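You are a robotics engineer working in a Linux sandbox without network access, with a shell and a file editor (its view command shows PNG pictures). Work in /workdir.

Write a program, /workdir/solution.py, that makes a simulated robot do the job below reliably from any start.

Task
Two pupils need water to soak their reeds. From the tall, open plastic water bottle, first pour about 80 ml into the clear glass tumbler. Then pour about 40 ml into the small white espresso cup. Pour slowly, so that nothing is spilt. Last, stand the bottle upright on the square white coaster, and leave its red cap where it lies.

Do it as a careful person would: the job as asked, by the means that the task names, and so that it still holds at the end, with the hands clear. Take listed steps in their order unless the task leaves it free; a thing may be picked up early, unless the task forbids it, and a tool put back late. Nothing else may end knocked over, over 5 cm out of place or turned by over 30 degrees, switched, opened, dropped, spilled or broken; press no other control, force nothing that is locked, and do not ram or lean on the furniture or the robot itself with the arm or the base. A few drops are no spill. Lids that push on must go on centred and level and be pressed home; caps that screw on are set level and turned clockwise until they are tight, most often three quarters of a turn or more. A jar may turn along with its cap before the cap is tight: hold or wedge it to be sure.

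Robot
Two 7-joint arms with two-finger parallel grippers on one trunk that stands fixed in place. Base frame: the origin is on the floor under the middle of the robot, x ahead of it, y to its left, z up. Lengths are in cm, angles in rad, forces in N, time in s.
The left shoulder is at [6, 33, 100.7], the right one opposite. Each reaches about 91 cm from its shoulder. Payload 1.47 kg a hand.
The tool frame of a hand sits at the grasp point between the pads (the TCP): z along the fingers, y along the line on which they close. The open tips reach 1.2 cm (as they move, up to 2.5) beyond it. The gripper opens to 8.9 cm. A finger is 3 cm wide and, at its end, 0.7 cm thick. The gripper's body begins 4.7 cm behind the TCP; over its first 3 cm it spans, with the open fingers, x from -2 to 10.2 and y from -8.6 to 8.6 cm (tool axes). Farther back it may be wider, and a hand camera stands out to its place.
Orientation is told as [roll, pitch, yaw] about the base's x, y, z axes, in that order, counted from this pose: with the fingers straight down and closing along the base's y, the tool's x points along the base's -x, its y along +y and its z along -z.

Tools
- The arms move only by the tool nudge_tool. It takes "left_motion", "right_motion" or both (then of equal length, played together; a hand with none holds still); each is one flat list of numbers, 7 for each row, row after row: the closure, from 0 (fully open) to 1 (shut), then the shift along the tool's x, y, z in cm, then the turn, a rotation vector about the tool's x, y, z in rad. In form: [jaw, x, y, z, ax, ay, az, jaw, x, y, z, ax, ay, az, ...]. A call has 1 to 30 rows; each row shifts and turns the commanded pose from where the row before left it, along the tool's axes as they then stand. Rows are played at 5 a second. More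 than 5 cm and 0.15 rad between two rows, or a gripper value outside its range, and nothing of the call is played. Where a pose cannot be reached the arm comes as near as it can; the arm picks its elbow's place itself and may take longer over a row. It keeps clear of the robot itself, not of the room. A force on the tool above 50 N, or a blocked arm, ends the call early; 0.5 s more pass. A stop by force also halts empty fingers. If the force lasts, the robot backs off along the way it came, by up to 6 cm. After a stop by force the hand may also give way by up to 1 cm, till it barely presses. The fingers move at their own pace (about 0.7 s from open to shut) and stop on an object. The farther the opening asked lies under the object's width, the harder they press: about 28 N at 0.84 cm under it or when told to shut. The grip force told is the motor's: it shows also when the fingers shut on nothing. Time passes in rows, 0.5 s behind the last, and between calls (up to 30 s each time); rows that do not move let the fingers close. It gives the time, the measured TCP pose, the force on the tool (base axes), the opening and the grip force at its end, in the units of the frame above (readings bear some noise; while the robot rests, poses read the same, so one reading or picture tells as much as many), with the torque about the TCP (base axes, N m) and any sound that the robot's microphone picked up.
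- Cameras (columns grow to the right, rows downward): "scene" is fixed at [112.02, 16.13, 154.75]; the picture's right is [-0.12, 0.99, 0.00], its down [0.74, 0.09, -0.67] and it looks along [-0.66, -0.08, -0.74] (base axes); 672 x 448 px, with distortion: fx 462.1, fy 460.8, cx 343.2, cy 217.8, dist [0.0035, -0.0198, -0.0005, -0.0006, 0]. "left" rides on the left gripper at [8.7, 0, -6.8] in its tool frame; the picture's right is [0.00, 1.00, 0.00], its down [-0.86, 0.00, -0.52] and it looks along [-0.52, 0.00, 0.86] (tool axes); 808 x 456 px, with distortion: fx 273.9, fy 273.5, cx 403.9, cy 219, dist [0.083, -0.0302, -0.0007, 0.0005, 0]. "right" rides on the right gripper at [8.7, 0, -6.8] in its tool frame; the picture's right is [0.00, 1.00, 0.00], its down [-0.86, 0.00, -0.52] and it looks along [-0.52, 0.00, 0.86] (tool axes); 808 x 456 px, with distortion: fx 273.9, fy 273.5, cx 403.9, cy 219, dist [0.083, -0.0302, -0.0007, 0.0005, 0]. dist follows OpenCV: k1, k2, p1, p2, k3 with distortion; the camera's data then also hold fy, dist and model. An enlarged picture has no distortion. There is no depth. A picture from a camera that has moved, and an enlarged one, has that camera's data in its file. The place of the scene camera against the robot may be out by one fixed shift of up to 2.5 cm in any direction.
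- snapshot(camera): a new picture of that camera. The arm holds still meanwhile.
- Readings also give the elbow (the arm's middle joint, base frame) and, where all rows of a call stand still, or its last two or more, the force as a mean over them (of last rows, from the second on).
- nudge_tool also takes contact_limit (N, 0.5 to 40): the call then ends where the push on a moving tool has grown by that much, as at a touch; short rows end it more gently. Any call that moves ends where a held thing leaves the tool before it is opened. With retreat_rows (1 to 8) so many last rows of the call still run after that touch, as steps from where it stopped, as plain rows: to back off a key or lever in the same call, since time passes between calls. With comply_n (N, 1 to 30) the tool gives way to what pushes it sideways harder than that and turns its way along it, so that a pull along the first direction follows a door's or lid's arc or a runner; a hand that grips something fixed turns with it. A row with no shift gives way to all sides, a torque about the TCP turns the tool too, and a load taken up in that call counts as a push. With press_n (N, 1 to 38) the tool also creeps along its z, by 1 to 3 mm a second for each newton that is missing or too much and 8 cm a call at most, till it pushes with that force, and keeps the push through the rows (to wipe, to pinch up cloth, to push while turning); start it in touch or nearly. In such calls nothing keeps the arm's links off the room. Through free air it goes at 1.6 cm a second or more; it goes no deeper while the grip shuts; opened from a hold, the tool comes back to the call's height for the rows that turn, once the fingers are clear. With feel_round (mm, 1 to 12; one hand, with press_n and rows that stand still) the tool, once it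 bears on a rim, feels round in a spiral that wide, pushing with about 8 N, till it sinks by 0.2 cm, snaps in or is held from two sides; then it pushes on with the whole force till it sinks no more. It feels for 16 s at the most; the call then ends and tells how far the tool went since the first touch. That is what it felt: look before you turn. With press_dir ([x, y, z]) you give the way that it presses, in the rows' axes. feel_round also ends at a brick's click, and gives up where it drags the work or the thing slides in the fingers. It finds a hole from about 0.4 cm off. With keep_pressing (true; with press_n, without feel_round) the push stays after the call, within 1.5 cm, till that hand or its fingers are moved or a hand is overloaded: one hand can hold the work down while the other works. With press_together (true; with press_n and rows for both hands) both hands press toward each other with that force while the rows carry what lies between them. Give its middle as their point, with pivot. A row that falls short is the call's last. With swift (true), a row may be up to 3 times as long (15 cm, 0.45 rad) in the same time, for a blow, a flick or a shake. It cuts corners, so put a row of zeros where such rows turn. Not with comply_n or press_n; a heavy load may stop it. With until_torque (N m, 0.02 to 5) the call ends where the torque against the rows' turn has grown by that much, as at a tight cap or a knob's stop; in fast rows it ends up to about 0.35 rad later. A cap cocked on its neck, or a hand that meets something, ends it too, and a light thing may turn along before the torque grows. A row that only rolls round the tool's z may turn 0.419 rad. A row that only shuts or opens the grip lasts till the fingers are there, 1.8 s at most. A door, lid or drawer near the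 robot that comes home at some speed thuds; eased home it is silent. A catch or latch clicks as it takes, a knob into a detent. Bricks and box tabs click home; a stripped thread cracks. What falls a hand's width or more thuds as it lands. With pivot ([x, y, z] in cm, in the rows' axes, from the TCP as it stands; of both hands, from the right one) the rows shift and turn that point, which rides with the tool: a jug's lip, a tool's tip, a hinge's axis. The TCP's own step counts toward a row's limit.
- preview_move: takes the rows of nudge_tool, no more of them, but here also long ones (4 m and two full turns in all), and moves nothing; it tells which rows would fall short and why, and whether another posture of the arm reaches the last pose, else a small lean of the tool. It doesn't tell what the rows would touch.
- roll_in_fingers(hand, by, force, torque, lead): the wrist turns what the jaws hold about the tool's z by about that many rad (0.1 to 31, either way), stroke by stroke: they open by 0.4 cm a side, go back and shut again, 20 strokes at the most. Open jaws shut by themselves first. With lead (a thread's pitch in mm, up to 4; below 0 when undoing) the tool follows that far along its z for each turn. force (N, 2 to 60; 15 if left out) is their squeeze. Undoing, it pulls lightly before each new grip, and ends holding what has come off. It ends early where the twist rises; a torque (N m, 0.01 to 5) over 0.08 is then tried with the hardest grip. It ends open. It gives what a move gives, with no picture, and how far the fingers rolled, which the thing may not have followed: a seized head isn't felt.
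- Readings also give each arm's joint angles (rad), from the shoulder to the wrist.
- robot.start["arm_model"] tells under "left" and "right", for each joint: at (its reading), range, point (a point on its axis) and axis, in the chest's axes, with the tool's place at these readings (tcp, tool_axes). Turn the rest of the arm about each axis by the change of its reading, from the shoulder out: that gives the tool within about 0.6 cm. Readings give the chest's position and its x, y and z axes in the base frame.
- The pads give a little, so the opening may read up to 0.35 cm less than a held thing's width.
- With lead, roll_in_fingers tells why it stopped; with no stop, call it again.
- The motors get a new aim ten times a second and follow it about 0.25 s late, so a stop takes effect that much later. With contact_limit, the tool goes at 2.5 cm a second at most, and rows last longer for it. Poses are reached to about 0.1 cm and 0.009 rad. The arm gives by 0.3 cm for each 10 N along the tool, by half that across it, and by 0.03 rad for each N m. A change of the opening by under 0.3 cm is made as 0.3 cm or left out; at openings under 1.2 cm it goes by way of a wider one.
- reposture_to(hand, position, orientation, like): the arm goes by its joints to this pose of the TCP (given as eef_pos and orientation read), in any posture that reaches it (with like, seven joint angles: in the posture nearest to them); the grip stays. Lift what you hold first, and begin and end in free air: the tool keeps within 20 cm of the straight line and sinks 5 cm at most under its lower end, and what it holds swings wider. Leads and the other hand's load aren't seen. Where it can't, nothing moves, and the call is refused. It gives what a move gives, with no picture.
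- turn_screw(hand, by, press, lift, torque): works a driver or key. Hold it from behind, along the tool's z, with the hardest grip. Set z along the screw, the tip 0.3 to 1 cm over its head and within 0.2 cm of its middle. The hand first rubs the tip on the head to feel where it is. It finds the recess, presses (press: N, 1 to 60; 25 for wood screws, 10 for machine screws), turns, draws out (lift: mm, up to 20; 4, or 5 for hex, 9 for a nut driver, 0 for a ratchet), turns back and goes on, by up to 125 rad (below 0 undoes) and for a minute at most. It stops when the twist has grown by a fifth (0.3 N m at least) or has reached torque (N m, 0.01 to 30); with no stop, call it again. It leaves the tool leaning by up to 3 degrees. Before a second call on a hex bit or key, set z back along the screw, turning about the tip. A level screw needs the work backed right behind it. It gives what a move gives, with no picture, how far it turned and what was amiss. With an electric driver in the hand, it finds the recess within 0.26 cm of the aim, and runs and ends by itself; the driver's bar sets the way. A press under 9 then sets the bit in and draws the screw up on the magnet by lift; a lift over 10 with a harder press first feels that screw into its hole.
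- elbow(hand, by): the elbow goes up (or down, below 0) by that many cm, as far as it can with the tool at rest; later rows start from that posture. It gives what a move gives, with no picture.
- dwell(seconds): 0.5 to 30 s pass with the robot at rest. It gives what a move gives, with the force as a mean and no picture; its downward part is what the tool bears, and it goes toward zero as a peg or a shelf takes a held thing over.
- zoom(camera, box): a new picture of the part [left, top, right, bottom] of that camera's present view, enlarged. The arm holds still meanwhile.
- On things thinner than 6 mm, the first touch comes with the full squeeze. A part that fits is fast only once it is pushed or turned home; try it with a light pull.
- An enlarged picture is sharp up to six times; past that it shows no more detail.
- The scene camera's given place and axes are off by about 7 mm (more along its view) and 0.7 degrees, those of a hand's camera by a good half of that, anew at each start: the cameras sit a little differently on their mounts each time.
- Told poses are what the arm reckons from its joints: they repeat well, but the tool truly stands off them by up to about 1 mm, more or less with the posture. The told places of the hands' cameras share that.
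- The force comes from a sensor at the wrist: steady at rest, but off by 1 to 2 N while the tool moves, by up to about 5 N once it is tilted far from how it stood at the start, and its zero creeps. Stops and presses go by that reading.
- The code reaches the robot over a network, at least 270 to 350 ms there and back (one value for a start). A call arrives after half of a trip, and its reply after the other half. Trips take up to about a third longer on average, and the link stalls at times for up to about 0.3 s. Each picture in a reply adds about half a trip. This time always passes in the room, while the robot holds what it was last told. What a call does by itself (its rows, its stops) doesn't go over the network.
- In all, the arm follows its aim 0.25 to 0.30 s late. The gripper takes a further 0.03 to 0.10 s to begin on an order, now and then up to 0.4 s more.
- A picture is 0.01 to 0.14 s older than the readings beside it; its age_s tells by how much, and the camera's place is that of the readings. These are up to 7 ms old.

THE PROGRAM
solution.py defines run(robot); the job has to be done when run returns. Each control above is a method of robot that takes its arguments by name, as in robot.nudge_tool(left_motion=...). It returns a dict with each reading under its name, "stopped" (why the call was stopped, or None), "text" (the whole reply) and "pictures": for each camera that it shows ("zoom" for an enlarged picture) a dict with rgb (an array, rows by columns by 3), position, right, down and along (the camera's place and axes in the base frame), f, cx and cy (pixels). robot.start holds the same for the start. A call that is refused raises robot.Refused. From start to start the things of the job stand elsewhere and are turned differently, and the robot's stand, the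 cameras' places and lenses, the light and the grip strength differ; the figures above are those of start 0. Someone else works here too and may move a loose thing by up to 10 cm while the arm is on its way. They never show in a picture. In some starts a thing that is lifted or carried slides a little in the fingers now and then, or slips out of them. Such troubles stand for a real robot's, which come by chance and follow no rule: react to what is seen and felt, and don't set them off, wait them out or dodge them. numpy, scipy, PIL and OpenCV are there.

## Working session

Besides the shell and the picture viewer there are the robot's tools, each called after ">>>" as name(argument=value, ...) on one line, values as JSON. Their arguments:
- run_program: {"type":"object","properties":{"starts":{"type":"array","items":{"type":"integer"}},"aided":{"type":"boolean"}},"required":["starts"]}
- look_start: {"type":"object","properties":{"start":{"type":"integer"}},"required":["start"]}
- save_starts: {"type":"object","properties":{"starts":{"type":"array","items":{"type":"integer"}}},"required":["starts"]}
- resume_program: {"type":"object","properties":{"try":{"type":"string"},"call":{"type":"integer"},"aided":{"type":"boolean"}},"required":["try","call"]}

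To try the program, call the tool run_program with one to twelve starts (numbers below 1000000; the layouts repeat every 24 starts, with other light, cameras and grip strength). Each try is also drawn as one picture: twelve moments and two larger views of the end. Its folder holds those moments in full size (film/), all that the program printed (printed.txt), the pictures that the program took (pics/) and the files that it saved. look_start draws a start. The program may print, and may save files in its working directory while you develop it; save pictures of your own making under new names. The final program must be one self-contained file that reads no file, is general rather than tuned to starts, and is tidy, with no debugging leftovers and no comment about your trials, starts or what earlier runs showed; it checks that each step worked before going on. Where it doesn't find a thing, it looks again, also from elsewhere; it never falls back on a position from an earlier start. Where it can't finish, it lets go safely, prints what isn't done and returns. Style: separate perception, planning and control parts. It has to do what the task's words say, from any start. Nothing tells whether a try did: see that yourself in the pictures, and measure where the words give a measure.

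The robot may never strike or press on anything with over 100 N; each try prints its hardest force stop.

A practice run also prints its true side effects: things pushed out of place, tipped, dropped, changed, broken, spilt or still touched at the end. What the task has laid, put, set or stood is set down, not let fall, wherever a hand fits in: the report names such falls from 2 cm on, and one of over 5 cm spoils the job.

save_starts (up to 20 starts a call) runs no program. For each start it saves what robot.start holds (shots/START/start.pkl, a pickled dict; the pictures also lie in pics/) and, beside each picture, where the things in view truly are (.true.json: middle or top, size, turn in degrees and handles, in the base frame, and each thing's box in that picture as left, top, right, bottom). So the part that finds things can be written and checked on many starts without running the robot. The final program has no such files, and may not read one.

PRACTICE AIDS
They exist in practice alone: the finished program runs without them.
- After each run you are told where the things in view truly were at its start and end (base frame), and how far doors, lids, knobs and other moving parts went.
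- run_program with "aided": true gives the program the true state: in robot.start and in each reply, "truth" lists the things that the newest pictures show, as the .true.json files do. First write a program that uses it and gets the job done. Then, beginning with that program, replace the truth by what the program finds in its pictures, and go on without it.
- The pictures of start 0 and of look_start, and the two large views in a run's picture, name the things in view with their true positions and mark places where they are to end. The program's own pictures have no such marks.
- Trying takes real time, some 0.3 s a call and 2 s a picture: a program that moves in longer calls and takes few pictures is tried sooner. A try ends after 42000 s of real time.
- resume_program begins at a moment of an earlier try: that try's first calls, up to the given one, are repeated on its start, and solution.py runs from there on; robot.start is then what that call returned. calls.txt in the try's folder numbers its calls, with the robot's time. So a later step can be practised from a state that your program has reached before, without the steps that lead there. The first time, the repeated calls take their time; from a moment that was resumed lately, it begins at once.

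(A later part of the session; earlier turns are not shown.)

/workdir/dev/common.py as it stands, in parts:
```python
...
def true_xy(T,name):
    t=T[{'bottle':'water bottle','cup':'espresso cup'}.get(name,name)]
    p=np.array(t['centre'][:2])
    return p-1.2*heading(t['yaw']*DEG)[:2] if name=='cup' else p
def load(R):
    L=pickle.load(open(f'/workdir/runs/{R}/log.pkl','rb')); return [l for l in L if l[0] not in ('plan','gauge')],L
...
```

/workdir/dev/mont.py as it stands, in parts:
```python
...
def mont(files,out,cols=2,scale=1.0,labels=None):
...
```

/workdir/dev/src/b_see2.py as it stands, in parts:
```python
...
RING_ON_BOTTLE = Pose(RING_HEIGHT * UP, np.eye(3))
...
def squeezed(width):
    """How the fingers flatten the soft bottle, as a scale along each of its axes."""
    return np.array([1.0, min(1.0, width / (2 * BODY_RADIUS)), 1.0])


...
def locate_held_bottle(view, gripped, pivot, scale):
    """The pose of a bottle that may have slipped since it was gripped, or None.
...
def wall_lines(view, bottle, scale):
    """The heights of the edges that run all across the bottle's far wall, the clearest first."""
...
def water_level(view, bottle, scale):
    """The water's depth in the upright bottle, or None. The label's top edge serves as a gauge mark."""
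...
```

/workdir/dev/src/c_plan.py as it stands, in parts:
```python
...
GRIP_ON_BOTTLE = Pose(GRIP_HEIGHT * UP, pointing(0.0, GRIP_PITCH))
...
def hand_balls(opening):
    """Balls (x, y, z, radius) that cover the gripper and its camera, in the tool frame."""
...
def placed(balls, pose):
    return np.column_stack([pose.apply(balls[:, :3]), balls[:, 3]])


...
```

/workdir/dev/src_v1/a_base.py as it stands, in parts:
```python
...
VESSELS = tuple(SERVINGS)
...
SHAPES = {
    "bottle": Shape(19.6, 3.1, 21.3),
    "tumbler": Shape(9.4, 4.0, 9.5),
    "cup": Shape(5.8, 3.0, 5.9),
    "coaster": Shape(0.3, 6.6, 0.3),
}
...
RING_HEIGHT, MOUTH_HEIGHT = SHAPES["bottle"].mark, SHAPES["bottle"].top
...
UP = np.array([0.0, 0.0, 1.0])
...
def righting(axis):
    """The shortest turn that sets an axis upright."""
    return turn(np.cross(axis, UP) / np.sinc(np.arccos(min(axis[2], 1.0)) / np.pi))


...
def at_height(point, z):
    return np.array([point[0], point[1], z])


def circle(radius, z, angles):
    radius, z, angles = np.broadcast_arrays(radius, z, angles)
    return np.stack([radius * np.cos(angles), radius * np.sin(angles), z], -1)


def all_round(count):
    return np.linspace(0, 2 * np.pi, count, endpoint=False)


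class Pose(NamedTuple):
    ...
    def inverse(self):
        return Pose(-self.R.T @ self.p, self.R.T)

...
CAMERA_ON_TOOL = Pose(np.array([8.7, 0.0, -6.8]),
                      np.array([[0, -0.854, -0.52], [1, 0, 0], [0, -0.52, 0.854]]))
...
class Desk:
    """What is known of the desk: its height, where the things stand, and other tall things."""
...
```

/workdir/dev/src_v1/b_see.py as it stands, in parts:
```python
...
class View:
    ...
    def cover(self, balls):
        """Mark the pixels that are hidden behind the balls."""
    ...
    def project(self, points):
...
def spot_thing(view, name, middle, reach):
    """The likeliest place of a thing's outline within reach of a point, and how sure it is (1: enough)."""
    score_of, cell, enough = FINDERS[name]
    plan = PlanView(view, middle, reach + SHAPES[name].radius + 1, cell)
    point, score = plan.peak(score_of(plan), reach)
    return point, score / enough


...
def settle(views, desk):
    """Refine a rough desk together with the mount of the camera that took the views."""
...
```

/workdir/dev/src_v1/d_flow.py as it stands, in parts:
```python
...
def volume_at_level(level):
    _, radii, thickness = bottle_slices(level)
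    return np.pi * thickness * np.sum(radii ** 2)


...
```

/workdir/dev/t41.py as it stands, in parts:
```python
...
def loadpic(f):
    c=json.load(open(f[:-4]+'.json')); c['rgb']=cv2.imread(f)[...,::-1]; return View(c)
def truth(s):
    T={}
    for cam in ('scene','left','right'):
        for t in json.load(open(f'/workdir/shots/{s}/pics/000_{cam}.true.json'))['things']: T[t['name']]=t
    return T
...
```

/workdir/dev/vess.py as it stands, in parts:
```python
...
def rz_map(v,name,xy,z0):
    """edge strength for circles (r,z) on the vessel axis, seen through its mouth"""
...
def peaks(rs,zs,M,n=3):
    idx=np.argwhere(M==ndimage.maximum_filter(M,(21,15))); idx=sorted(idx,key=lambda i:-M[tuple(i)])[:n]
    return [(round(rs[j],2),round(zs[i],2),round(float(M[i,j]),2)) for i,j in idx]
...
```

View /workdir/runs/020_start381343/film.png

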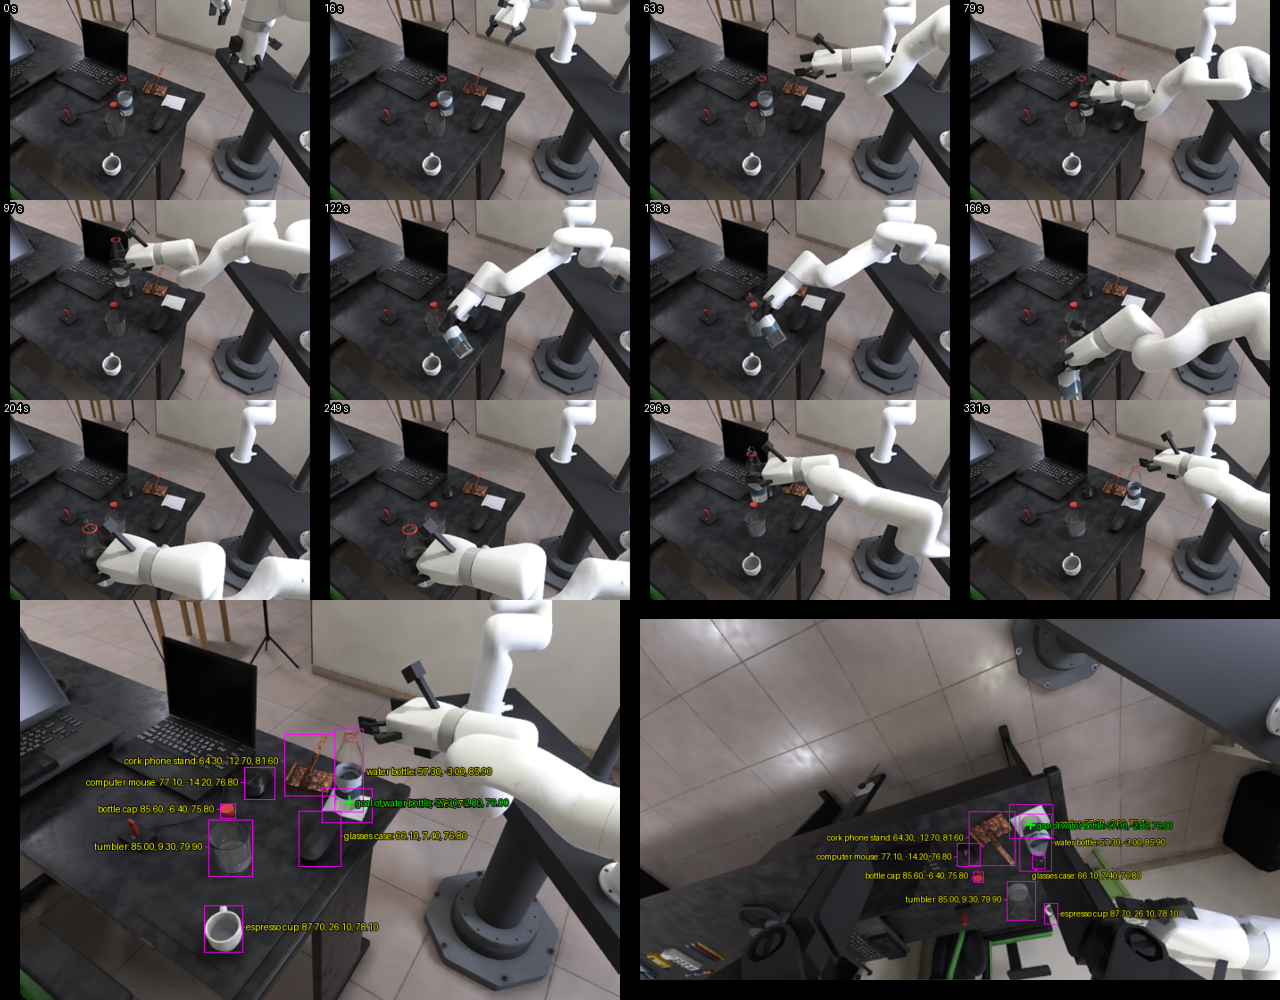

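```bash
cd /workdir/dev && cat t41.py | head -20; cat > lv.py <<'EOF'
from t41 import *
def go(a):
    R,name=a; s=int(R.split('start')[1])%24
    T=truth(s); xy=true_xy(T,name); fs=[]
    for f in sorted(glob.glob(f'/workdir/runs/{R}/pics/*_left.json')):
        c=json.load(open(f)); d=np.array(c['position'])-at_height(xy,75.05+SHAPES[name].mark)
        if np.linalg.norm(d)<18.5 and d[2]/np.linalg.norm(d)>0.84: fs.append(f)
    out=[]
    for best in (fs if ALL else fs[-1:]):
        v=loadpic(best[:-5]+'.png'); pt,sure=spot_thing(v,name,at_height(xy,75.05+SHAPES[name].mark),2.0)
        rs,zs,M,P=rz_map(v,name,pt[:2],75.05); pk=peaks(rs,zs,M)
        im=v.rgb.astype(np.uint8)[...,::-1].copy()
        if name=='tumbler': im=np.uint8(255*(im/255.)**0.6)
        for (r,z,_),c in zip(pk,((0,0,255),(0,255,0),(255,0,0))):
            for p in v.project(at_height(P,75.05+z)+circle(r,0,all_round(16))): cv2.circle(im,tuple(np.int32(p.round())),1,c,-1)
        c=np.int32(v.project(at_height(P,75.05+SHAPES[name].mark-1))); im=cv2.copyMakeBorder(im,250,250,250,250,0); w=120 if name=='tumbler' else 85
        im=cv2.resize(im[c[1]+250-w:c[1]+250+w,c[0]+250-w:c[0]+250+w],(340,340),interpolation=cv2.INTER_CUBIC)
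        out.append((R,name,os.path.basename(best),round(float(sure),2),np.array(pk).tolist(),im))
    return out
ALL=sys.argv[-1]=='all'
Rs=[os.path.basename(d) for a in sys.argv[1:] for d in sorted(glob.glob(f'/workdir/runs/{a}*'))]
out=sum(Pool(6).map(go,[(R,n) for n in VESSELS for R in Rs]),[])
for o in out: print(o[:5])
for n,f in zip(VESSELS,('m1.png','m2.png')):
    mont([o[5] for o in out if o[1]==n],f,4,1,[f'{o[0][9:]} {o[2]}' for o in out if o[1]==n])
EOF
python off.py 020_start381343 | cut -c1-110; python lv.py 020_start381343 all
```

```text
from vess import *
from multiprocessing import Pool
cv2.setNumThreads(1)
def loadpic(f):
    c=json.load(open(f[:-4]+'.json')); c['rgb']=cv2.imread(f)[...,::-1]; return View(c)
def truth(s):
    T={}
    for cam in ('scene','left','right'):
        for t in json.load(open(f'/workdir/shots/{s}/pics/000_{cam}.true.json'))['things']: T[t['name']]=t
    return T
def one(s):
    T=truth(s); fs=sorted(glob.glob(f'/workdir/runs/016_start{s}/pics/*_left.png')+glob.glob(f'/workdir/runs/016_start{s}/pics/*_right.png'))[-16:]
    out=[]
    for name in VESSELS:
        xy=true_xy(T,name)
        for f in fs:
            v=loadpic(f); P=at_height(xy,75.05+SHAPES[name].mark); d=v.camera.p-P
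            el=np.degrees(np.arcsin(d[2]/np.linalg.norm(d))); px=v.project(P)
            if not(20<px[0]<790 and 15<px[1]<440): continue
            pt,sure=spot_thing(v,name,P,2.0)
020_start381343
034_left z 87.8 tilt 2.8 shift [ 2.75  0.17 -1.25] turn [ 0.43  2.77 -0.03] ring [ 7.421 -0.105  1.267]
037_left z 86.7 tilt 3.3 shift [-0.89  0.25 -0.24] turn [ 0.49  3.24 -0.02] ring [ 7.466 -0.18  -2.449]
049_left z 87.0 tilt 1.1 shift [-0.02  0.23 -0.71] turn [ 0.41  0.06 -0.  ] ring [ 7.128 -0.173 -1.924]
051_left z 88.5 tilt 1.1 shift [-0.02  0.23 -0.72] turn [ 0.42  0.04 -0.  ] ring [ 7.127 -0.173 -1.922]
054_left z 104.1 tilt 1.1 shift [-0.02  0.22 -0.72] turn [ 0.37  0.06 -0.  ] ring [ 7.125 -0.172 -1.922]
      055_zoom level 239.7
057_left z 104.0 tilt 1.0 shift [-0.03  0.22 -0.72] turn [ 0.34  0.11 -0.  ] ring [ 7.126 -0.172 -1.925]
      058_zoom level 239.8
062_left z 104.1 tilt 63.6 shift [-0.01  0.21 -0.72] turn [ 0.2  -0.02  0.  ] ring [ 7.122 -0.18  -1.919]
064_left z 91.7 tilt 63.9 shift [-0.01  0.22 -0.72] turn [ 0.3  -0.04 -0.  ] ring [ 7.122 -0.18  -1.92 ]
067_left z 88.2 tilt 75.1 shift [-0.01  0.21 -0.72] turn [ 0.23 -0.02 -0.  ] ring [ 7.122 -0.181 -1.92 ]
073_left z 91.8 tilt 64.2 shift [-0.    0.22 -0.72] turn [ 0.29 -0.06 -0.  ] ring [ 7.121 -0.182 -1.919]
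075_left z 104.0 tilt 1.0 shift [-0.03  0.24 -0.71] turn [ 0.44  0.05 -0.  ] ring [ 7.127 -0.178 -1.928]
      077_zoom level 155.6
079_left z 104.0 tilt 1.1 shift [ 0.01  0.22 -0.72] turn [ 0.28 -0.12  0.  ] ring [ 7.124 -0.18  -1.918]
      080_zoom level 157.9
084_left z 104.1 tilt 64.2 shift [-0.03  0.24 -0.71] turn [ 0.35  0.11 -0.  ] ring [ 7.128 -0.191 -1.928]
087_left z 90.7 tilt 64.2 shift [-0.02  0.25 -0.72] turn [ 0.42  0.01 -0.  ] ring [ 7.126 -0.191 -1.927]
089_left z 84.6 tilt 79.0 shift [-0.01  0.24 -0.72] turn [ 0.35 -0.03 -0.  ] ring [ 7.123 -0.194 -1.922]
094_left z 90.8 tilt 64.2 shift [-0.04  0.24 -0.71] turn [ 0.35  0.08 -0.  ] ring [ 7.13  -0.194 -1.94 ]
097_left z 104.1 tilt 1.0 shift [-0.04  0.21 -0.71] turn [ 0.18  0.07 -0.  ] ring [ 7.129 -0.179 -1.942]
      098_zoom level 134.7
100_left z 104.0 tilt 1.0 shift [-0.04  0.21 -0.71] turn [0.23 0.1  0.  ] ring [ 7.126 -0.18  -1.939]
      101_zoom level 132.5
105_left z 104.1 tilt 64.3 shift [-0.06  0.24 -0.71] turn [ 0.3   0.19 -0.01] ring [ 7.128 -0.193 -1.942]
107_left z 90.8 tilt 64.3 shift [-0.04  0.25 -0.71] turn [ 0.4   0.09 -0.  ] ring [ 7.125 -0.195 -1.938]
110_left z 84.4 tilt 79.9 shift [-0.02  0.24 -0.72] turn [ 0.27  0.01 -0.  ] ring [ 7.123 -0.197 -1.931]
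113_left z 90.7 tilt 64.1 shift [-0.04  0.26 -0.71] turn [ 0.44  0.08 -0.  ] ring [ 7.125 -0.196 -1.94 ]
116_left z 104.1 tilt 1.0 shift [-0.04  0.23 -0.71] turn [ 0.3   0.09 -0.  ] ring [ 7.124 -0.186 -1.942]
      117_zoom level 114.7
119_left z 104.1 tilt 1.0 shift [-0.05  0.23 -0.72] turn [ 0.32  0.15 -0.  ] ring [ 7.122 -0.187 -1.939]
      120_zoom level 116.6
124_left z 104.1 tilt 64.0 shift [-0.05  0.25 -0.72] turn [ 0.37  0.15 -0.01] ring [ 7.121 -0.195 -1.939]
126_left z 90.7 tilt 64.3 shift [-0.04  0.26 -0.72] turn [ 0.46  0.07 -0.  ] ring [ 7.119 -0.197 -1.937]
129_left z 84.4 tilt 80.0 shift [-0.02  0.25 -0.73] turn [ 0.4  -0.02 -0.  ] ring [ 7.116 -0.199 -1.928]
132_left z 90.8 tilt 64.2 shift [-0.05  0.25 -0.72] turn [ 0.38  0.11 -0.  ] ring [ 7.12  -0.197 -1.941]
135_left z 104.1 tilt 1.0 shift [-0.04  0.23 -0.72] turn [ 0.28  0.04 -0.  ] ring [ 7.118 -0.188 -1.94 ]
      136_zoom level 108.7
138_left z 104.1 tilt 1.0 shift [-0.04  0.23 -0.72] turn [ 0.29  0.05 -0.  ] ring [ 7.119 -0.19  -1.939]
      139_zoom level 109.1
141_left z 104.1 tilt 1.1 shift [-0.05  0.25 -0.72] turn [ 0.39  0.14 -0.  ] ring [ 7.119 -0.191 -1.942]
      142_zoom level 107.6
145_left z 104.1 tilt 1.0 shift [-0.06  0.23 -0.72] turn [ 0.29  0.16 -0.  ] ring [ 7.12  -0.19  -1.943]
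      146_zoom level 109.2
149_left z 104.1 tilt 1.1 shift [-0.02  0.25 -0.73] turn [ 0.43 -0.01 -0.  ] ring [ 7.115 -0.192 -1.929]
152_left z 92.1 tilt 1.1 shift [-0.02  0.26 -0.73] turn [ 0.46  0.01 -0.  ] ring [ 7.114 -0.194 -1.926]
('020_start381343', 'tumbler', '064_left.json', 2.46, [[3.31, 1.78, 0.59], [3.31, 1.38, 0.55], [2.99, 2.76, 0.36]])
('020_start381343', 'tumbler', '067_left.json', 0.19, [[3.34, 7.68, 0.56], [3.11, 8.2, 0.54], [3.52, 7.08, 0.51]])
('020_start381343', 'tumbler', '073_left.json', 2.18, [[3.39, 4.06, 0.7], [3.42, 2.44, 0.46], [3.2, 2.84, 0.41]])
('020_start381343', 'cup', '087_left.json', 1.6, [[2.42, 3.64, 0.54], [2.43, 4.6, 0.51], [1.6, 1.36, 0.48]])
('020_start381343', 'cup', '089_left.json', 1.47, [[1.59, 1.04, 0.58], [1.56, 0.74, 0.56], [1.47, 1.52, 0.56]])
('020_start381343', 'cup', '094_left.json', 1.61, [[2.45, 3.6, 0.6], [2.44, 4.54, 0.51], [2.58, 4.8, 0.43]])
('020_start381343', 'cup', '107_left.json', 1.59, [[2.45, 3.54, 0.64], [1.6, 1.76, 0.31], [1.47, 2.62, 0.29]])
('020_start381343', 'cup', '110_left.json', 1.48, [[2.35, 3.48, 0.55], [2.38, 4.58, 0.44], [2.1, 4.9, 0.42]])
('020_start381343', 'cup', '113_left.json', 1.63, [[2.49, 4.0, 0.61], [1.61, 1.9, 0.29], [1.41, 2.96, 0.28]])
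('020_start381343', 'cup', '126_left.json', 1.6, [[2.47, 4.1, 0.64], [1.61, 1.94, 0.33], [1.48, 2.56, 0.31]])
('020_start381343', 'cup', '129_left.json', 1.36, [[2.39, 4.04, 0.55], [2.37, 4.48, 0.46], [2.43, 4.9, 0.43]])
('020_start381343', 'cup', '132_left.json', 1.61, [[2.51, 4.26, 0.64], [1.47, 2.76, 0.3], [1.61, 2.04, 0.29]])
```

View /workdir/dev/m2.png

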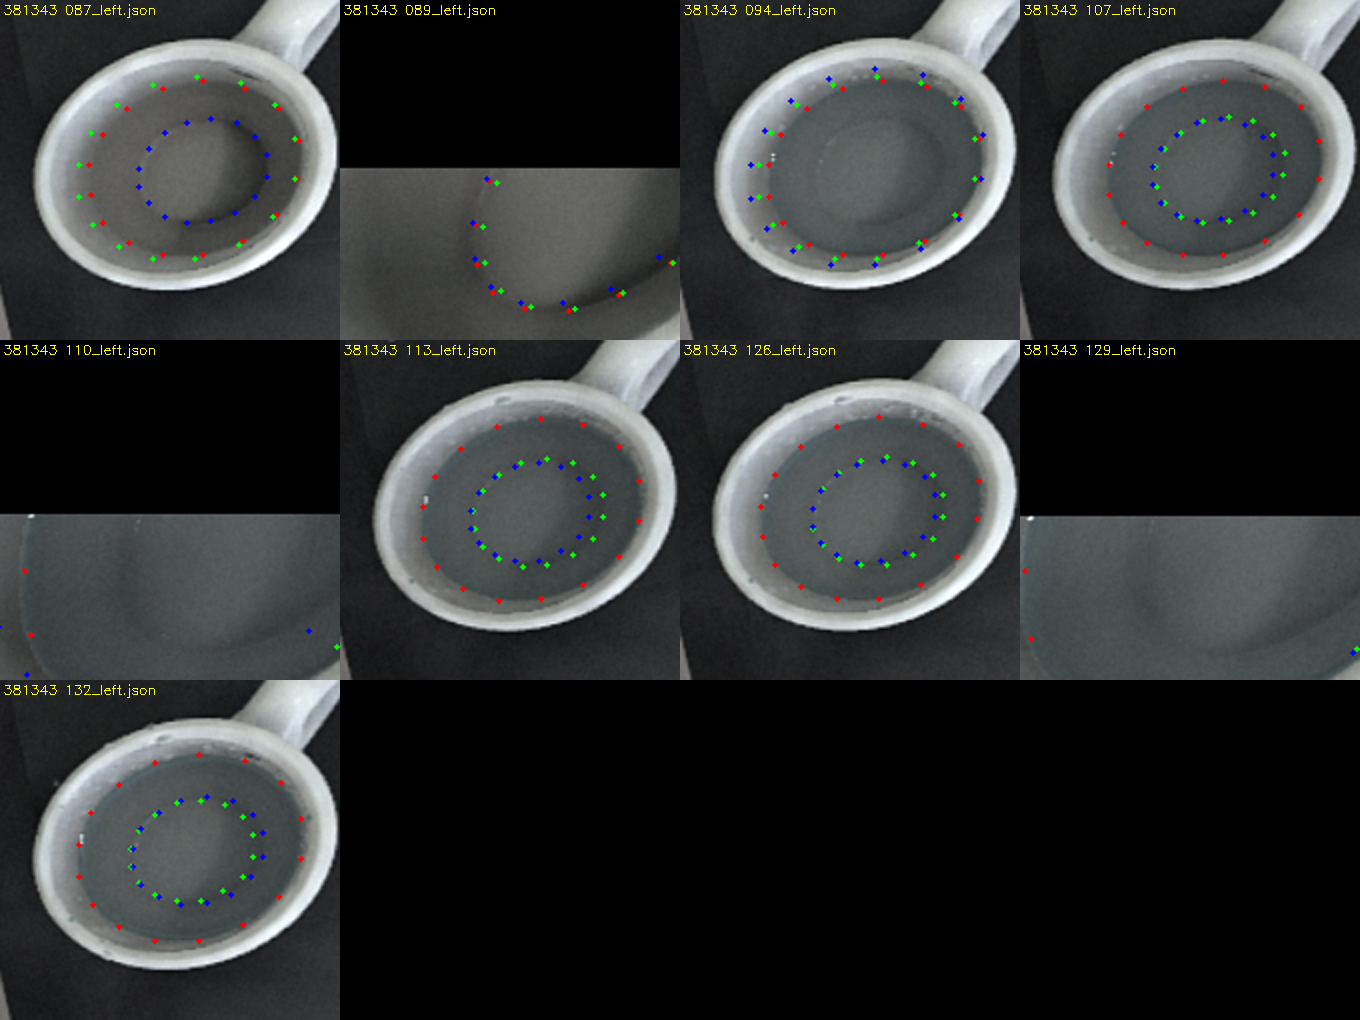

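```bash
cd /workdir/dev && cat > g1.py <<'EOF'
from t41 import *
def gauges(R):
    gripped=GRIP_ON_BOTTLE.inverse(); scale=squeezed(5.6); fs=sorted(glob.glob(f'/workdir/runs/{R}/pics/*.png'))
    for p,f in zip(fs,fs[1:]):
        if 'zoom' in f and 'left' in p:
            v=loadpic(p); tool=v.told@CAMERA_ON_TOOL.inverse()
            b=locate_held_bottle(v,tool@gripped,tool.p,scale)
            if b is None or b.R[2,2]<0.98: continue
            ring=(b@RING_ON_BOTTLE).p; b2=Pose(ring-RING_HEIGHT*UP,righting(b.R[:,2])@b.R)
            yield os.path.basename(f)[:3],loadpic(f),b2,scale
if __name__=='__main__':
    ims=[];lab=[];un=[]
    for n,v,b,scale in gauges(sys.argv[1]):
        l=water_level(v,b,scale); print(n,np.array(wall_lines(v,b,scale)),l,l and volume_at_level(l))
        ims.append(v.rgb.astype(np.uint8)[...,::-1].copy()); lab.append(n)
    mont(ims[2:10],'m1.png',4,1,lab[2:10]); print(ims[0].shape)
EOF
python g1.py 020_start381343
```

```text
055 [10.3   7.96  1.78] 8.377938985440318 239.72098678561994
058 [10.18  7.82  1.4 ] 8.38057723211921 239.79810613294373
077 [ 4.94 10.26] 5.500951572310181 155.6427340454001
080 [10.4   5.22  1.24] 5.578255063466611 157.90253039795454
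098 [10.46  4.5   1.42  1.08] 4.785190310797217 134.72421146659832
101 [10.3   4.18  0.8 ] 4.707445097462095 132.4531726097697
117 [10.42  3.74  4.38  1.18  0.98] 4.098652243951648 114.66121111625932
120 [10.44  4.5   3.84  1.32  1.  ] 4.166523659067435 116.64371016323166
136 [10.4   4.36  3.5   1.08] 3.8940903810924916 108.68218088353795
139 [ 3.42 10.34] 3.908459607706942 109.1023574016898
142 [10.36  3.4   4.3 ] 3.8579104703718095 107.6245285433915
146 [10.44  3.58  4.48] 3.9107466358696352 109.16923958214466
(455, 808, 3)
```

View /workdir/dev/m1.png

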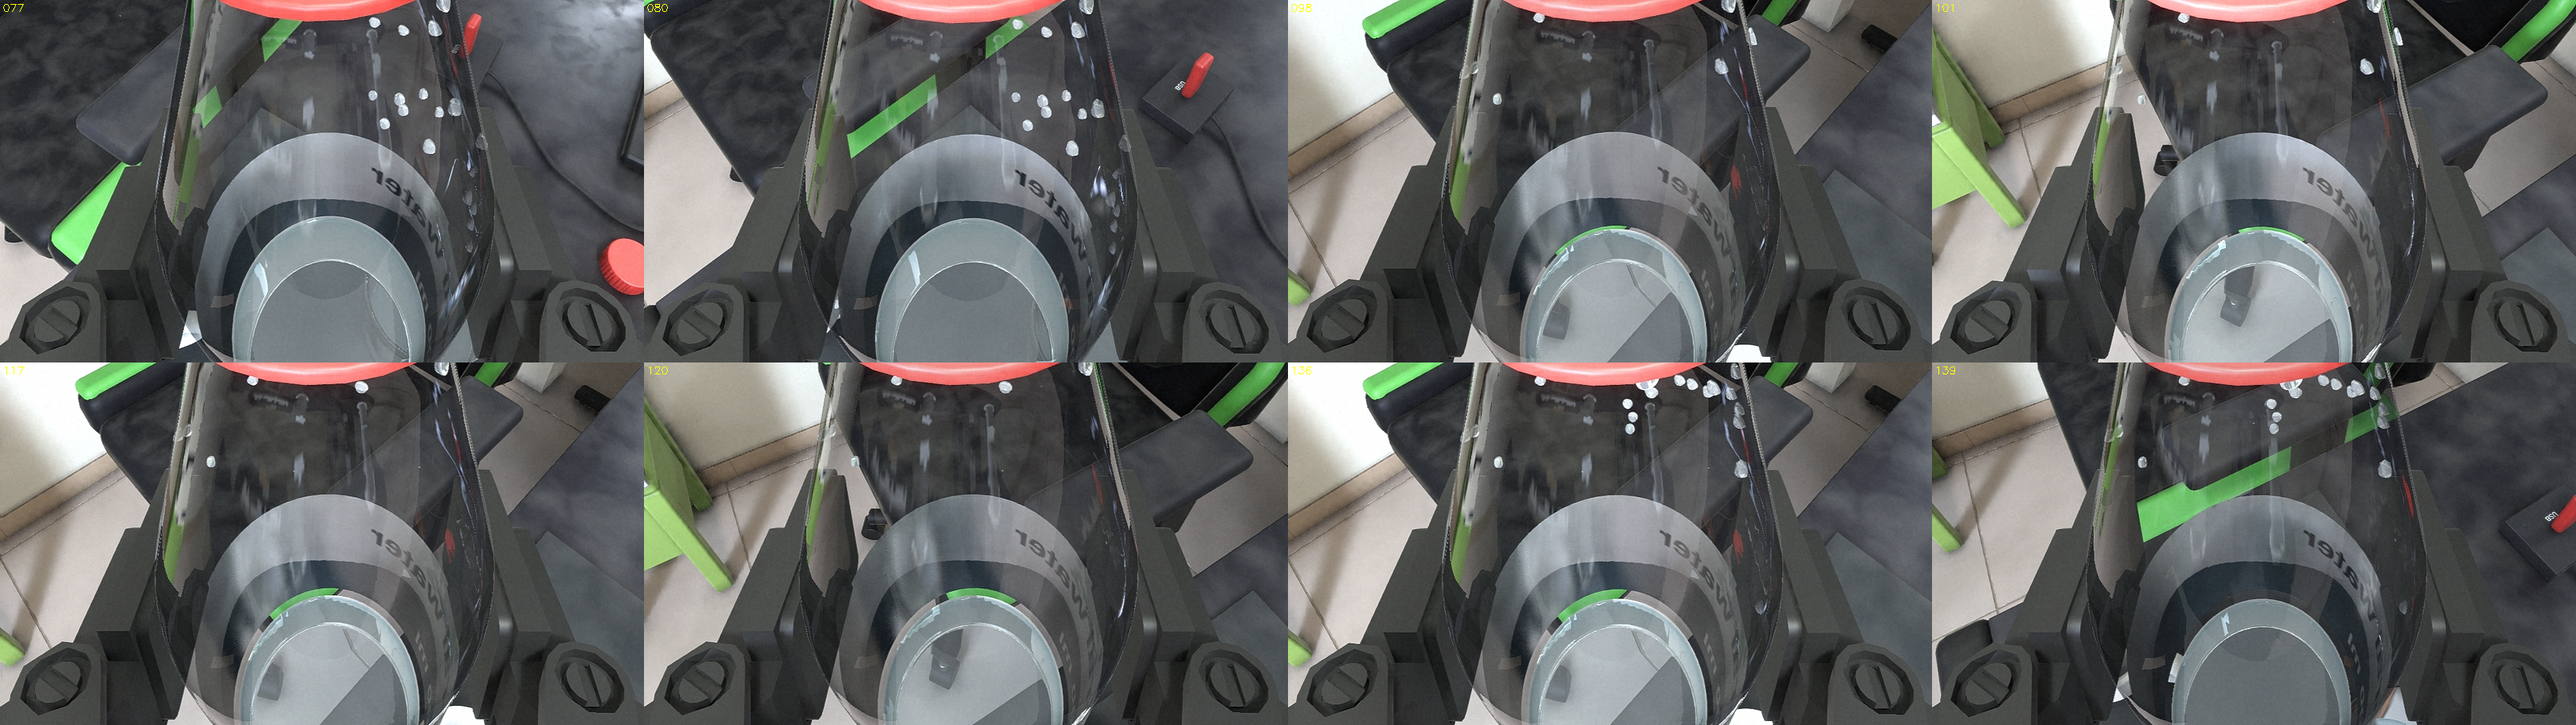

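```bash
cd /workdir/dev && python lv.py 020_ && cat > g2.py <<'EOF'
from g1 import *
def go(R):
    out=[];ims=[]
    for n,v,b,scale in gauges(R):
        l=water_level(v,b,scale); out.append(f'{n}:{volume_at_level(l):.0f}' if l else f'{n}:--')
    return R,out,open(f'/workdir/runs/{R}/printed.txt').read()
import re
Rs=[os.path.basename(d) for a in sys.argv[1:] for d in sorted(glob.glob(f'/workdir/runs/{a}*'))]
for R,out,t in Pool(6).map(go,Rs): print(R,' '.join(out),re.findall(r'\((\d+) ml',t))
EOF
python g2.py 020_
```

```text
multiprocessing.pool.RemoteTraceback: 
"""
Traceback (most recent call last):
  File "/workdir/dev/lv.py", line 17, in go
    im=cv2.resize(im[c[1]+250-w:c[1]+250+w,c[0]+250-w:c[0]+250+w],(340,340),interpolation=cv2.INTER_CUBIC)
cv2.error: OpenCV(4.12.0) /io/opencv/modules/imgproc/src/resize.cpp:4208: error: (-215:Assertion failed) !ssize.empty() in function 'resize'

"""

The above exception was the direct cause of the following exception:

Traceback (most recent call last):
  File "/workdir/dev/lv.py", line 22, in <module>
    out=sum(Pool(6).map(go,[(R,n) for n in VESSELS for R in Rs]),[])
            ~~~~~~~~~~~^^^^^^^^^^^^^^^^^^^^^^^^^^^^^^^^^^^^^^^^^
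cv2.error: OpenCV(4.12.0) /io/opencv/modules/imgproc/src/resize.cpp:4208: error: (-215:Assertion failed) !ssize.empty() in function 'resize'
python3.13: can't open file '/workdir/dev/g2.py': [Errno 2] No such file or directory
```

View /workdir/dev/m2.png

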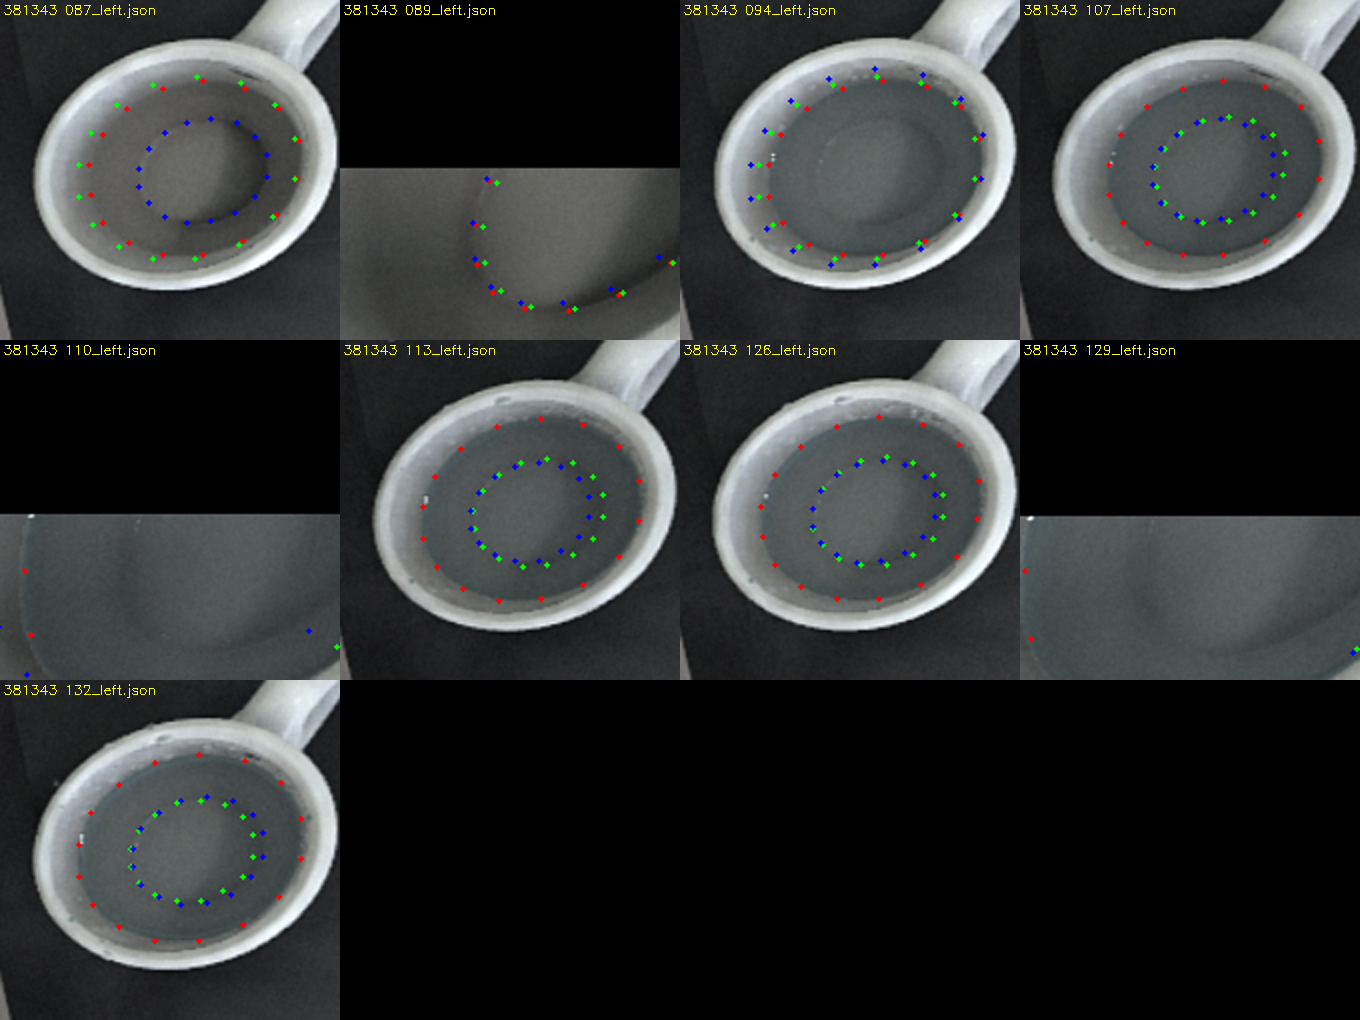

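```bash
cd /workdir/dev && sed -i "s/if np.linalg.norm(d)<18.5 and d\[2\]\/np.linalg.norm(d)>0.84: fs.append(f)/if np.linalg.norm(d)<18.5 and d[2]\/np.linalg.norm(d)>0.84 and -unit(d)@np.array(c['along'])>0.6 and abs(unit(d)@np.array(c['down']))<0.5: fs.append(f)/" lv.py && python lv.py 020_; cat > g2.py <<'EOF'
from g1 import *
def go(R):
    out=[];ims=[]
    for n,v,b,scale in gauges(R):
        l=water_level(v,b,scale); out.append(f'{n}:{volume_at_level(l):.0f}' if l else f'{n}:--')
    return R,out,open(f'/workdir/runs/{R}/printed.txt').read()
import re
Rs=[os.path.basename(d) for a in sys.argv[1:] for d in sorted(glob.glob(f'/workdir/runs/{a}*'))]
for R,out,t in Pool(6).map(go,Rs): print(R,' '.join(out),re.findall(r'\((\d+) ml',t))
EOF
python g2.py 020_
```

```text
('020_start153051', 'tumbler', '072_left.json', 2.42, [[3.43, 3.92, 0.64], [3.42, 2.24, 0.48], [3.24, 2.76, 0.45]])
('020_start253814', 'tumbler', '072_left.json', 2.22, [[3.33, 4.38, 0.59], [3.15, 5.0, 0.54], [3.17, 3.24, 0.53]])
('020_start29212', 'tumbler', '072_left.json', 1.87, [[3.32, 3.82, 0.58], [3.36, 2.1, 0.42], [3.7, 1.14, 0.36]])
('020_start361010', 'tumbler', '073_left.json', 1.14, [[3.34, 4.0, 0.52], [3.3, 2.22, 0.48], [3.34, 2.94, 0.46]])
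('020_start369303', 'tumbler', '073_left.json', 1.1, [[3.16, 4.42, 0.62], [3.32, 3.94, 0.52], [3.14, 3.22, 0.48]])
('020_start381343', 'tumbler', '073_left.json', 2.18, [[3.39, 4.06, 0.7], [3.42, 2.44, 0.46], [3.2, 2.84, 0.41]])
('020_start45131', 'tumbler', '073_left.json', 1.98, [[3.36, 4.06, 0.59], [3.47, 1.76, 0.52], [3.43, 3.26, 0.52]])
('020_start550723', 'tumbler', '073_left.json', 1.97, [[3.5, 3.2, 0.48], [3.6, 1.62, 0.37], [3.61, 0.98, 0.36]])
('020_start711694', 'tumbler', '073_left.json', 1.63, [[3.36, 3.92, 0.65], [3.22, 4.36, 0.54], [3.38, 2.7, 0.51]])
('020_start815141', 'tumbler', '073_left.json', 1.6, [[3.37, 3.8, 0.62], [3.49, 1.5, 0.47], [3.38, 4.74, 0.45]])
('020_start87298', 'tumbler', '073_left.json', 1.43, [[3.59, 3.26, 0.57], [3.63, 1.86, 0.51], [3.45, 2.42, 0.49]])
('020_start881568', 'tumbler', '072_left.json', 1.52, [[3.55, 8.48, 0.51], [3.32, 3.0, 0.41], [3.58, 3.18, 0.41]])
('020_start153051', 'cup', '114_left.json', 1.6, [[2.48, 4.2, 0.64], [1.47, 2.76, 0.38], [1.63, 1.96, 0.34]])
('020_start253814', 'cup', '115_left.json', 1.47, [[2.46, 4.7, 0.5], [2.46, 3.92, 0.48], [1.66, 1.88, 0.25]])
('020_start29212', 'cup', '110_left.json', 1.7, [[2.43, 3.92, 0.62], [1.57, 1.74, 0.32], [1.42, 2.34, 0.3]])
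('020_start361010', 'cup', '111_left.json', 1.69, [[2.45, 3.72, 0.59], [2.44, 4.9, 0.49], [2.22, 4.8, 0.39]])
('020_start369303', 'cup', '114_left.json', 1.56, [[2.34, 3.7, 0.7], [1.4, 2.46, 0.32], [1.55, 1.74, 0.32]])
('020_start381343', 'cup', '132_left.json', 1.61, [[2.51, 4.26, 0.64], [1.47, 2.76, 0.3], [1.61, 2.04, 0.29]])
('020_start45131', 'cup', '115_left.json', 1.63, [[2.46, 3.72, 0.64], [1.49, 2.18, 0.35], [1.61, 1.62, 0.34]])
('020_start550723', 'cup', '114_left.json', 1.66, [[2.49, 3.52, 0.57], [2.6, 3.96, 0.44], [1.6, 1.64, 0.33]])
('020_start711694', 'cup', '112_left.json', 1.53, [[2.47, 3.82, 0.65], [1.61, 1.66, 0.38], [1.48, 2.32, 0.37]])
('020_start815141', 'cup', '115_left.json', 1.67, [[2.45, 3.62, 0.63], [2.44, 4.48, 0.55], [1.6, 1.74, 0.35]])
('020_start87298', 'cup', '112_left.json', 1.56, [[2.46, 4.8, 0.69], [1.42, 3.42, 0.3], [1.41, 3.74, 0.3]])
('020_start881568', 'cup', '112_left.json', 1.63, [[2.38, 3.74, 0.67], [1.41, 2.6, 0.36], [1.55, 1.82, 0.31]])
020_start153051 053:254 057:255 075:177 079:176 098:145 101:144 118:136 121:137 ['78', '41']
020_start253814 053:292 057:292 076:217 079:217 083:211 101:183 104:182 118:179 122:178 ['74', '41']
020_start29212 053:280 057:280 075:207 079:208 096:174 099:176 113:166 117:166 ['74', '42']
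020_start361010  ['78', '43']
020_start369303 053:235 057:235 078:158 081:158 099:129 102:131 118:121 121:120 ['77', '37']
020_start381343 055:240 058:240 077:156 080:158 098:135 101:132 117:115 120:117 136:109 139:109 142:108 146:109 ['83', '48']
020_start45131 054:210 057:210 077:124 080:126 084:125 101:91 104:89 118:86 122:-- ['83', '41']
020_start550723  ['79', '41']
020_start711694 054:243 057:243 077:170 080:170 098:140 101:138 115:131 119:132 ['74', '39']
020_start815141  ['75', '38']
020_start87298 054:265 057:265 076:193 080:193 096:161 100:162 115:152 119:153 ['74', '41']
020_start881568  ['79', '41']
```

View /workdir/dev/m2.png

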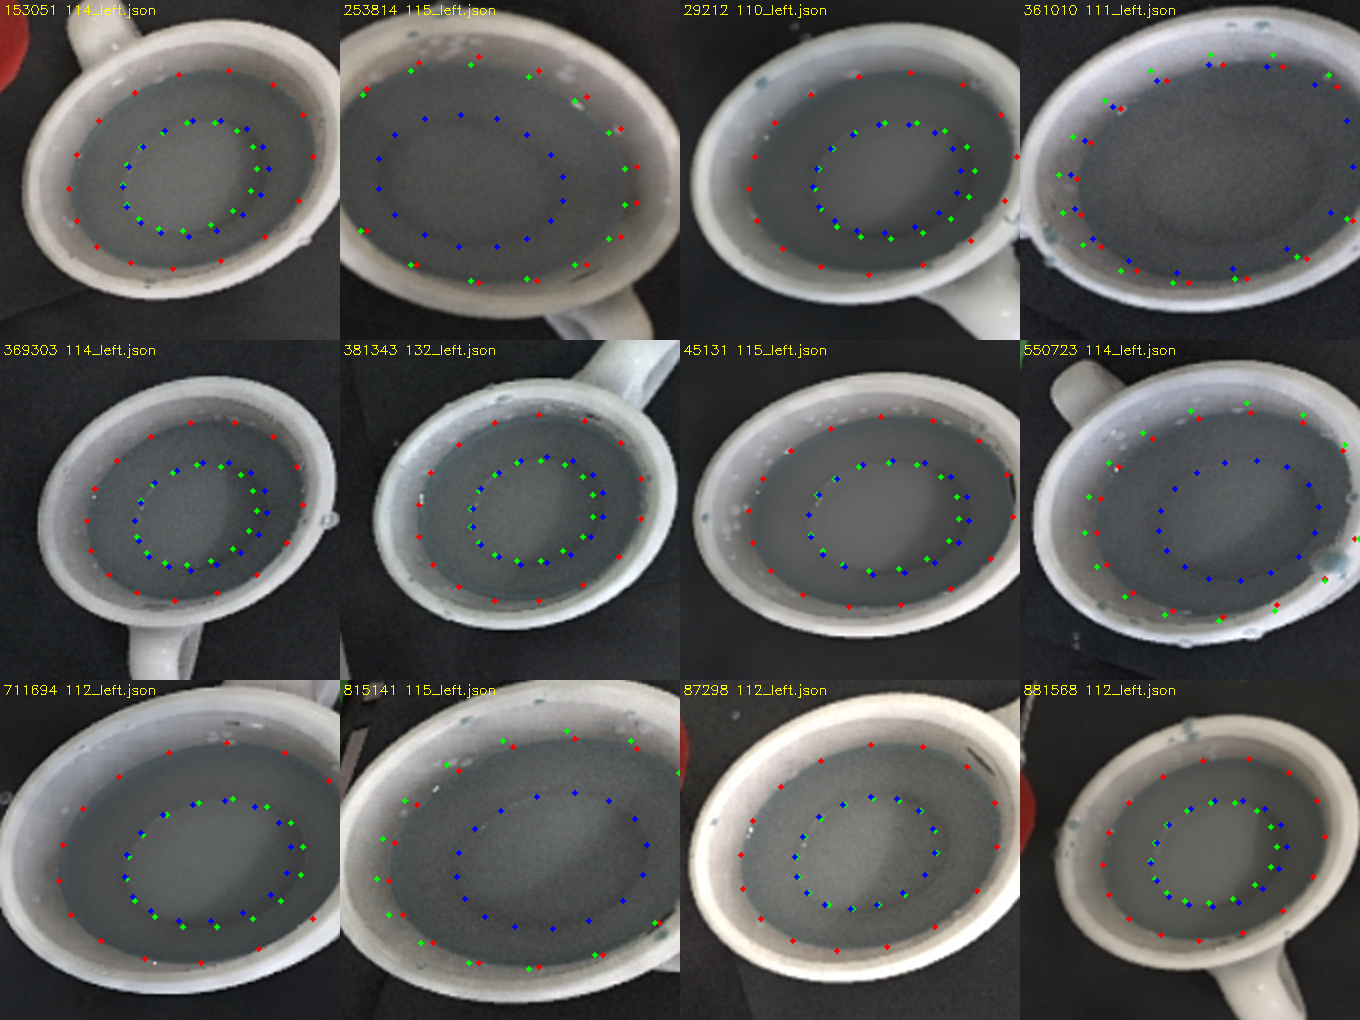

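```bash
cd /workdir/dev && cat > sv.py <<'EOF'
from t41 import *
def survey_views(R):
    fs=sorted(glob.glob(f'/workdir/runs/{R}/pics/*.png')); stop=[f for f in fs if 'right' in f][1]
    views=[]
    for f in fs:
        if 'left' in os.path.basename(f) and f<stop:
            v=loadpic(f); v.cover(placed(hand_balls(8.88),v.told@CAMERA_ON_TOOL.inverse())); views.append(v)
    return views
def calib(R):
    p=f'/workdir/dev/cal/{R}.pkl'; os.makedirs('/workdir/dev/cal',exist_ok=True)
    if not os.path.exists(p):
        T=truth(int(R.split('start')[1])%24)
        m,d=settle(survey_views(R),Desk(75.05,{n:true_xy(T,n) for n in SHAPES}))
        pickle.dump((tuple(m),d.z,d.places),open(p,'wb'))
    m,z,pl=pickle.load(open(p,'rb')); return Pose(*m),Desk(z,pl)
def runs(args): return [os.path.basename(d) for a in args for d in sorted(glob.glob(f'/workdir/runs/{a}*'))]
EOF
python - <<'EOF'
s=open('/workdir/dev/lv.py').read()
s=s.replace('from t41 import *','from sv import *')
s=s.replace("T=truth(s); xy=true_xy(T,name); fs=[]","mount,desk=calib(R); xy=desk.places[name]; Z=desk.z; fs=[]").replace('75.05','Z')
s=s.replace("v=loadpic(best[:-5]+'.png');","v=loadpic(best[:-5]+'.png'); v.mount=mount;")
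s=s.replace("out=sum(Pool(6)","def c1(R): return calib(R)[0].p\nprint(np.array(Pool(6).map(c1,Rs)).T)\nout=sum(Pool(6)")
s=s.replace("w=120 if name=='tumbler' else 85","w=140 if name=='tumbler' else 105")
open('/workdir/dev/lv.py','w').write(s)
EOF
python lv.py 020_
```

```text
[[-0.06 -0.09 -0.12 -0.2  -0.33  0.29 -0.13  0.45  0.04 -0.45  0.09 -0.49]
 [ 0.3  -0.2  -0.09  0.18  0.52 -0.67 -0.31 -0.04  0.23  0.17 -0.23 -0.06]
 [ 0.69  0.08 -0.57  0.13 -0.77 -0.46 -0.11 -0.63  0.15  0.38  1.06 -0.71]]
('020_start153051', 'tumbler', '072_left.json', 1.96, [[3.29, 4.16, 0.65], [3.3, 2.48, 0.49], [3.11, 3.04, 0.46]])
('020_start253814', 'tumbler', '072_left.json', 2.04, [[3.34, 4.12, 0.59], [3.14, 4.78, 0.54], [3.2, 2.84, 0.52]])
('020_start29212', 'tumbler', '072_left.json', 1.96, [[3.4, 3.64, 0.57], [3.47, 1.74, 0.41], [3.27, 2.26, 0.37]])
('020_start361010', 'tumbler', '073_left.json', 1.35, [[3.39, 3.96, 0.52], [3.35, 2.18, 0.47], [3.39, 3.28, 0.46]])
('020_start369303', 'tumbler', '073_left.json', 2.04, [[3.38, 3.86, 0.62], [3.42, 2.4, 0.42], [3.22, 3.16, 0.4]])
('020_start381343', 'tumbler', '073_left.json', 1.84, [[3.3, 4.4, 0.64], [3.27, 2.88, 0.53], [3.32, 5.6, 0.43]])
('020_start45131', 'tumbler', '073_left.json', 2.19, [[3.39, 4.02, 0.57], [3.43, 3.3, 0.52], [3.5, 1.68, 0.52]])
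('020_start550723', 'tumbler', '073_left.json', 2.05, [[3.37, 3.52, 0.45], [3.55, 3.32, 0.41], [3.49, 1.94, 0.37]])
('020_start711694', 'tumbler', '073_left.json', 1.63, [[3.38, 3.78, 0.67], [3.25, 4.18, 0.54], [3.37, 2.62, 0.5]])
('020_start815141', 'tumbler', '073_left.json', 1.67, [[3.42, 3.58, 0.67], [3.5, 2.24, 0.48], [3.24, 2.3, 0.46]])
('020_start87298', 'tumbler', '073_left.json', 1.22, [[3.28, 4.14, 0.67], [3.08, 3.54, 0.55], [3.36, 2.72, 0.52]])
('020_start881568', 'tumbler', '072_left.json', 2.33, [[3.41, 3.74, 0.6], [3.45, 1.64, 0.47], [3.19, 2.6, 0.39]])
('020_start153051', 'cup', '114_left.json', 1.71, [[2.44, 3.92, 0.66], [1.46, 2.44, 0.38], [1.61, 1.64, 0.33]])
('020_start253814', 'cup', '115_left.json', 1.62, [[2.44, 4.68, 0.5], [2.43, 4.34, 0.5], [2.44, 3.86, 0.49]])
('020_start29212', 'cup', '110_left.json', 1.58, [[2.46, 3.98, 0.61], [1.6, 1.7, 0.32], [1.45, 2.34, 0.3]])
('020_start361010', 'cup', '111_left.json', 1.63, [[2.47, 3.84, 0.6], [1.6, 1.92, 0.26], [1.65, 2.32, 0.26]])
('020_start369303', 'cup', '114_left.json', 1.66, [[2.46, 3.68, 0.64], [1.47, 2.38, 0.31], [1.63, 1.62, 0.31]])
('020_start381343', 'cup', '132_left.json', 1.71, [[2.5, 4.16, 0.6], [1.59, 1.9, 0.27], [1.42, 2.98, 0.27]])
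('020_start45131', 'cup', '115_left.json', 1.58, [[2.48, 3.7, 0.63], [1.49, 2.26, 0.34], [1.61, 1.52, 0.33]])
('020_start550723', 'cup', '114_left.json', 1.62, [[2.48, 3.58, 0.56], [2.41, 4.32, 0.5], [1.59, 1.7, 0.33]])
('020_start711694', 'cup', '112_left.json', 1.55, [[2.47, 3.82, 0.65], [1.49, 2.16, 0.38], [1.62, 1.66, 0.38]])
('020_start815141', 'cup', '115_left.json', 1.62, [[2.47, 3.56, 0.63], [2.46, 4.44, 0.55], [1.62, 1.58, 0.35]])
('020_start87298', 'cup', '112_left.json', 1.7, [[2.46, 3.84, 0.69], [1.61, 1.38, 0.31], [1.42, 2.62, 0.3]])
('020_start881568', 'cup', '112_left.json', 1.59, [[2.46, 3.82, 0.62], [1.47, 2.5, 0.35], [1.62, 1.62, 0.3]])
```

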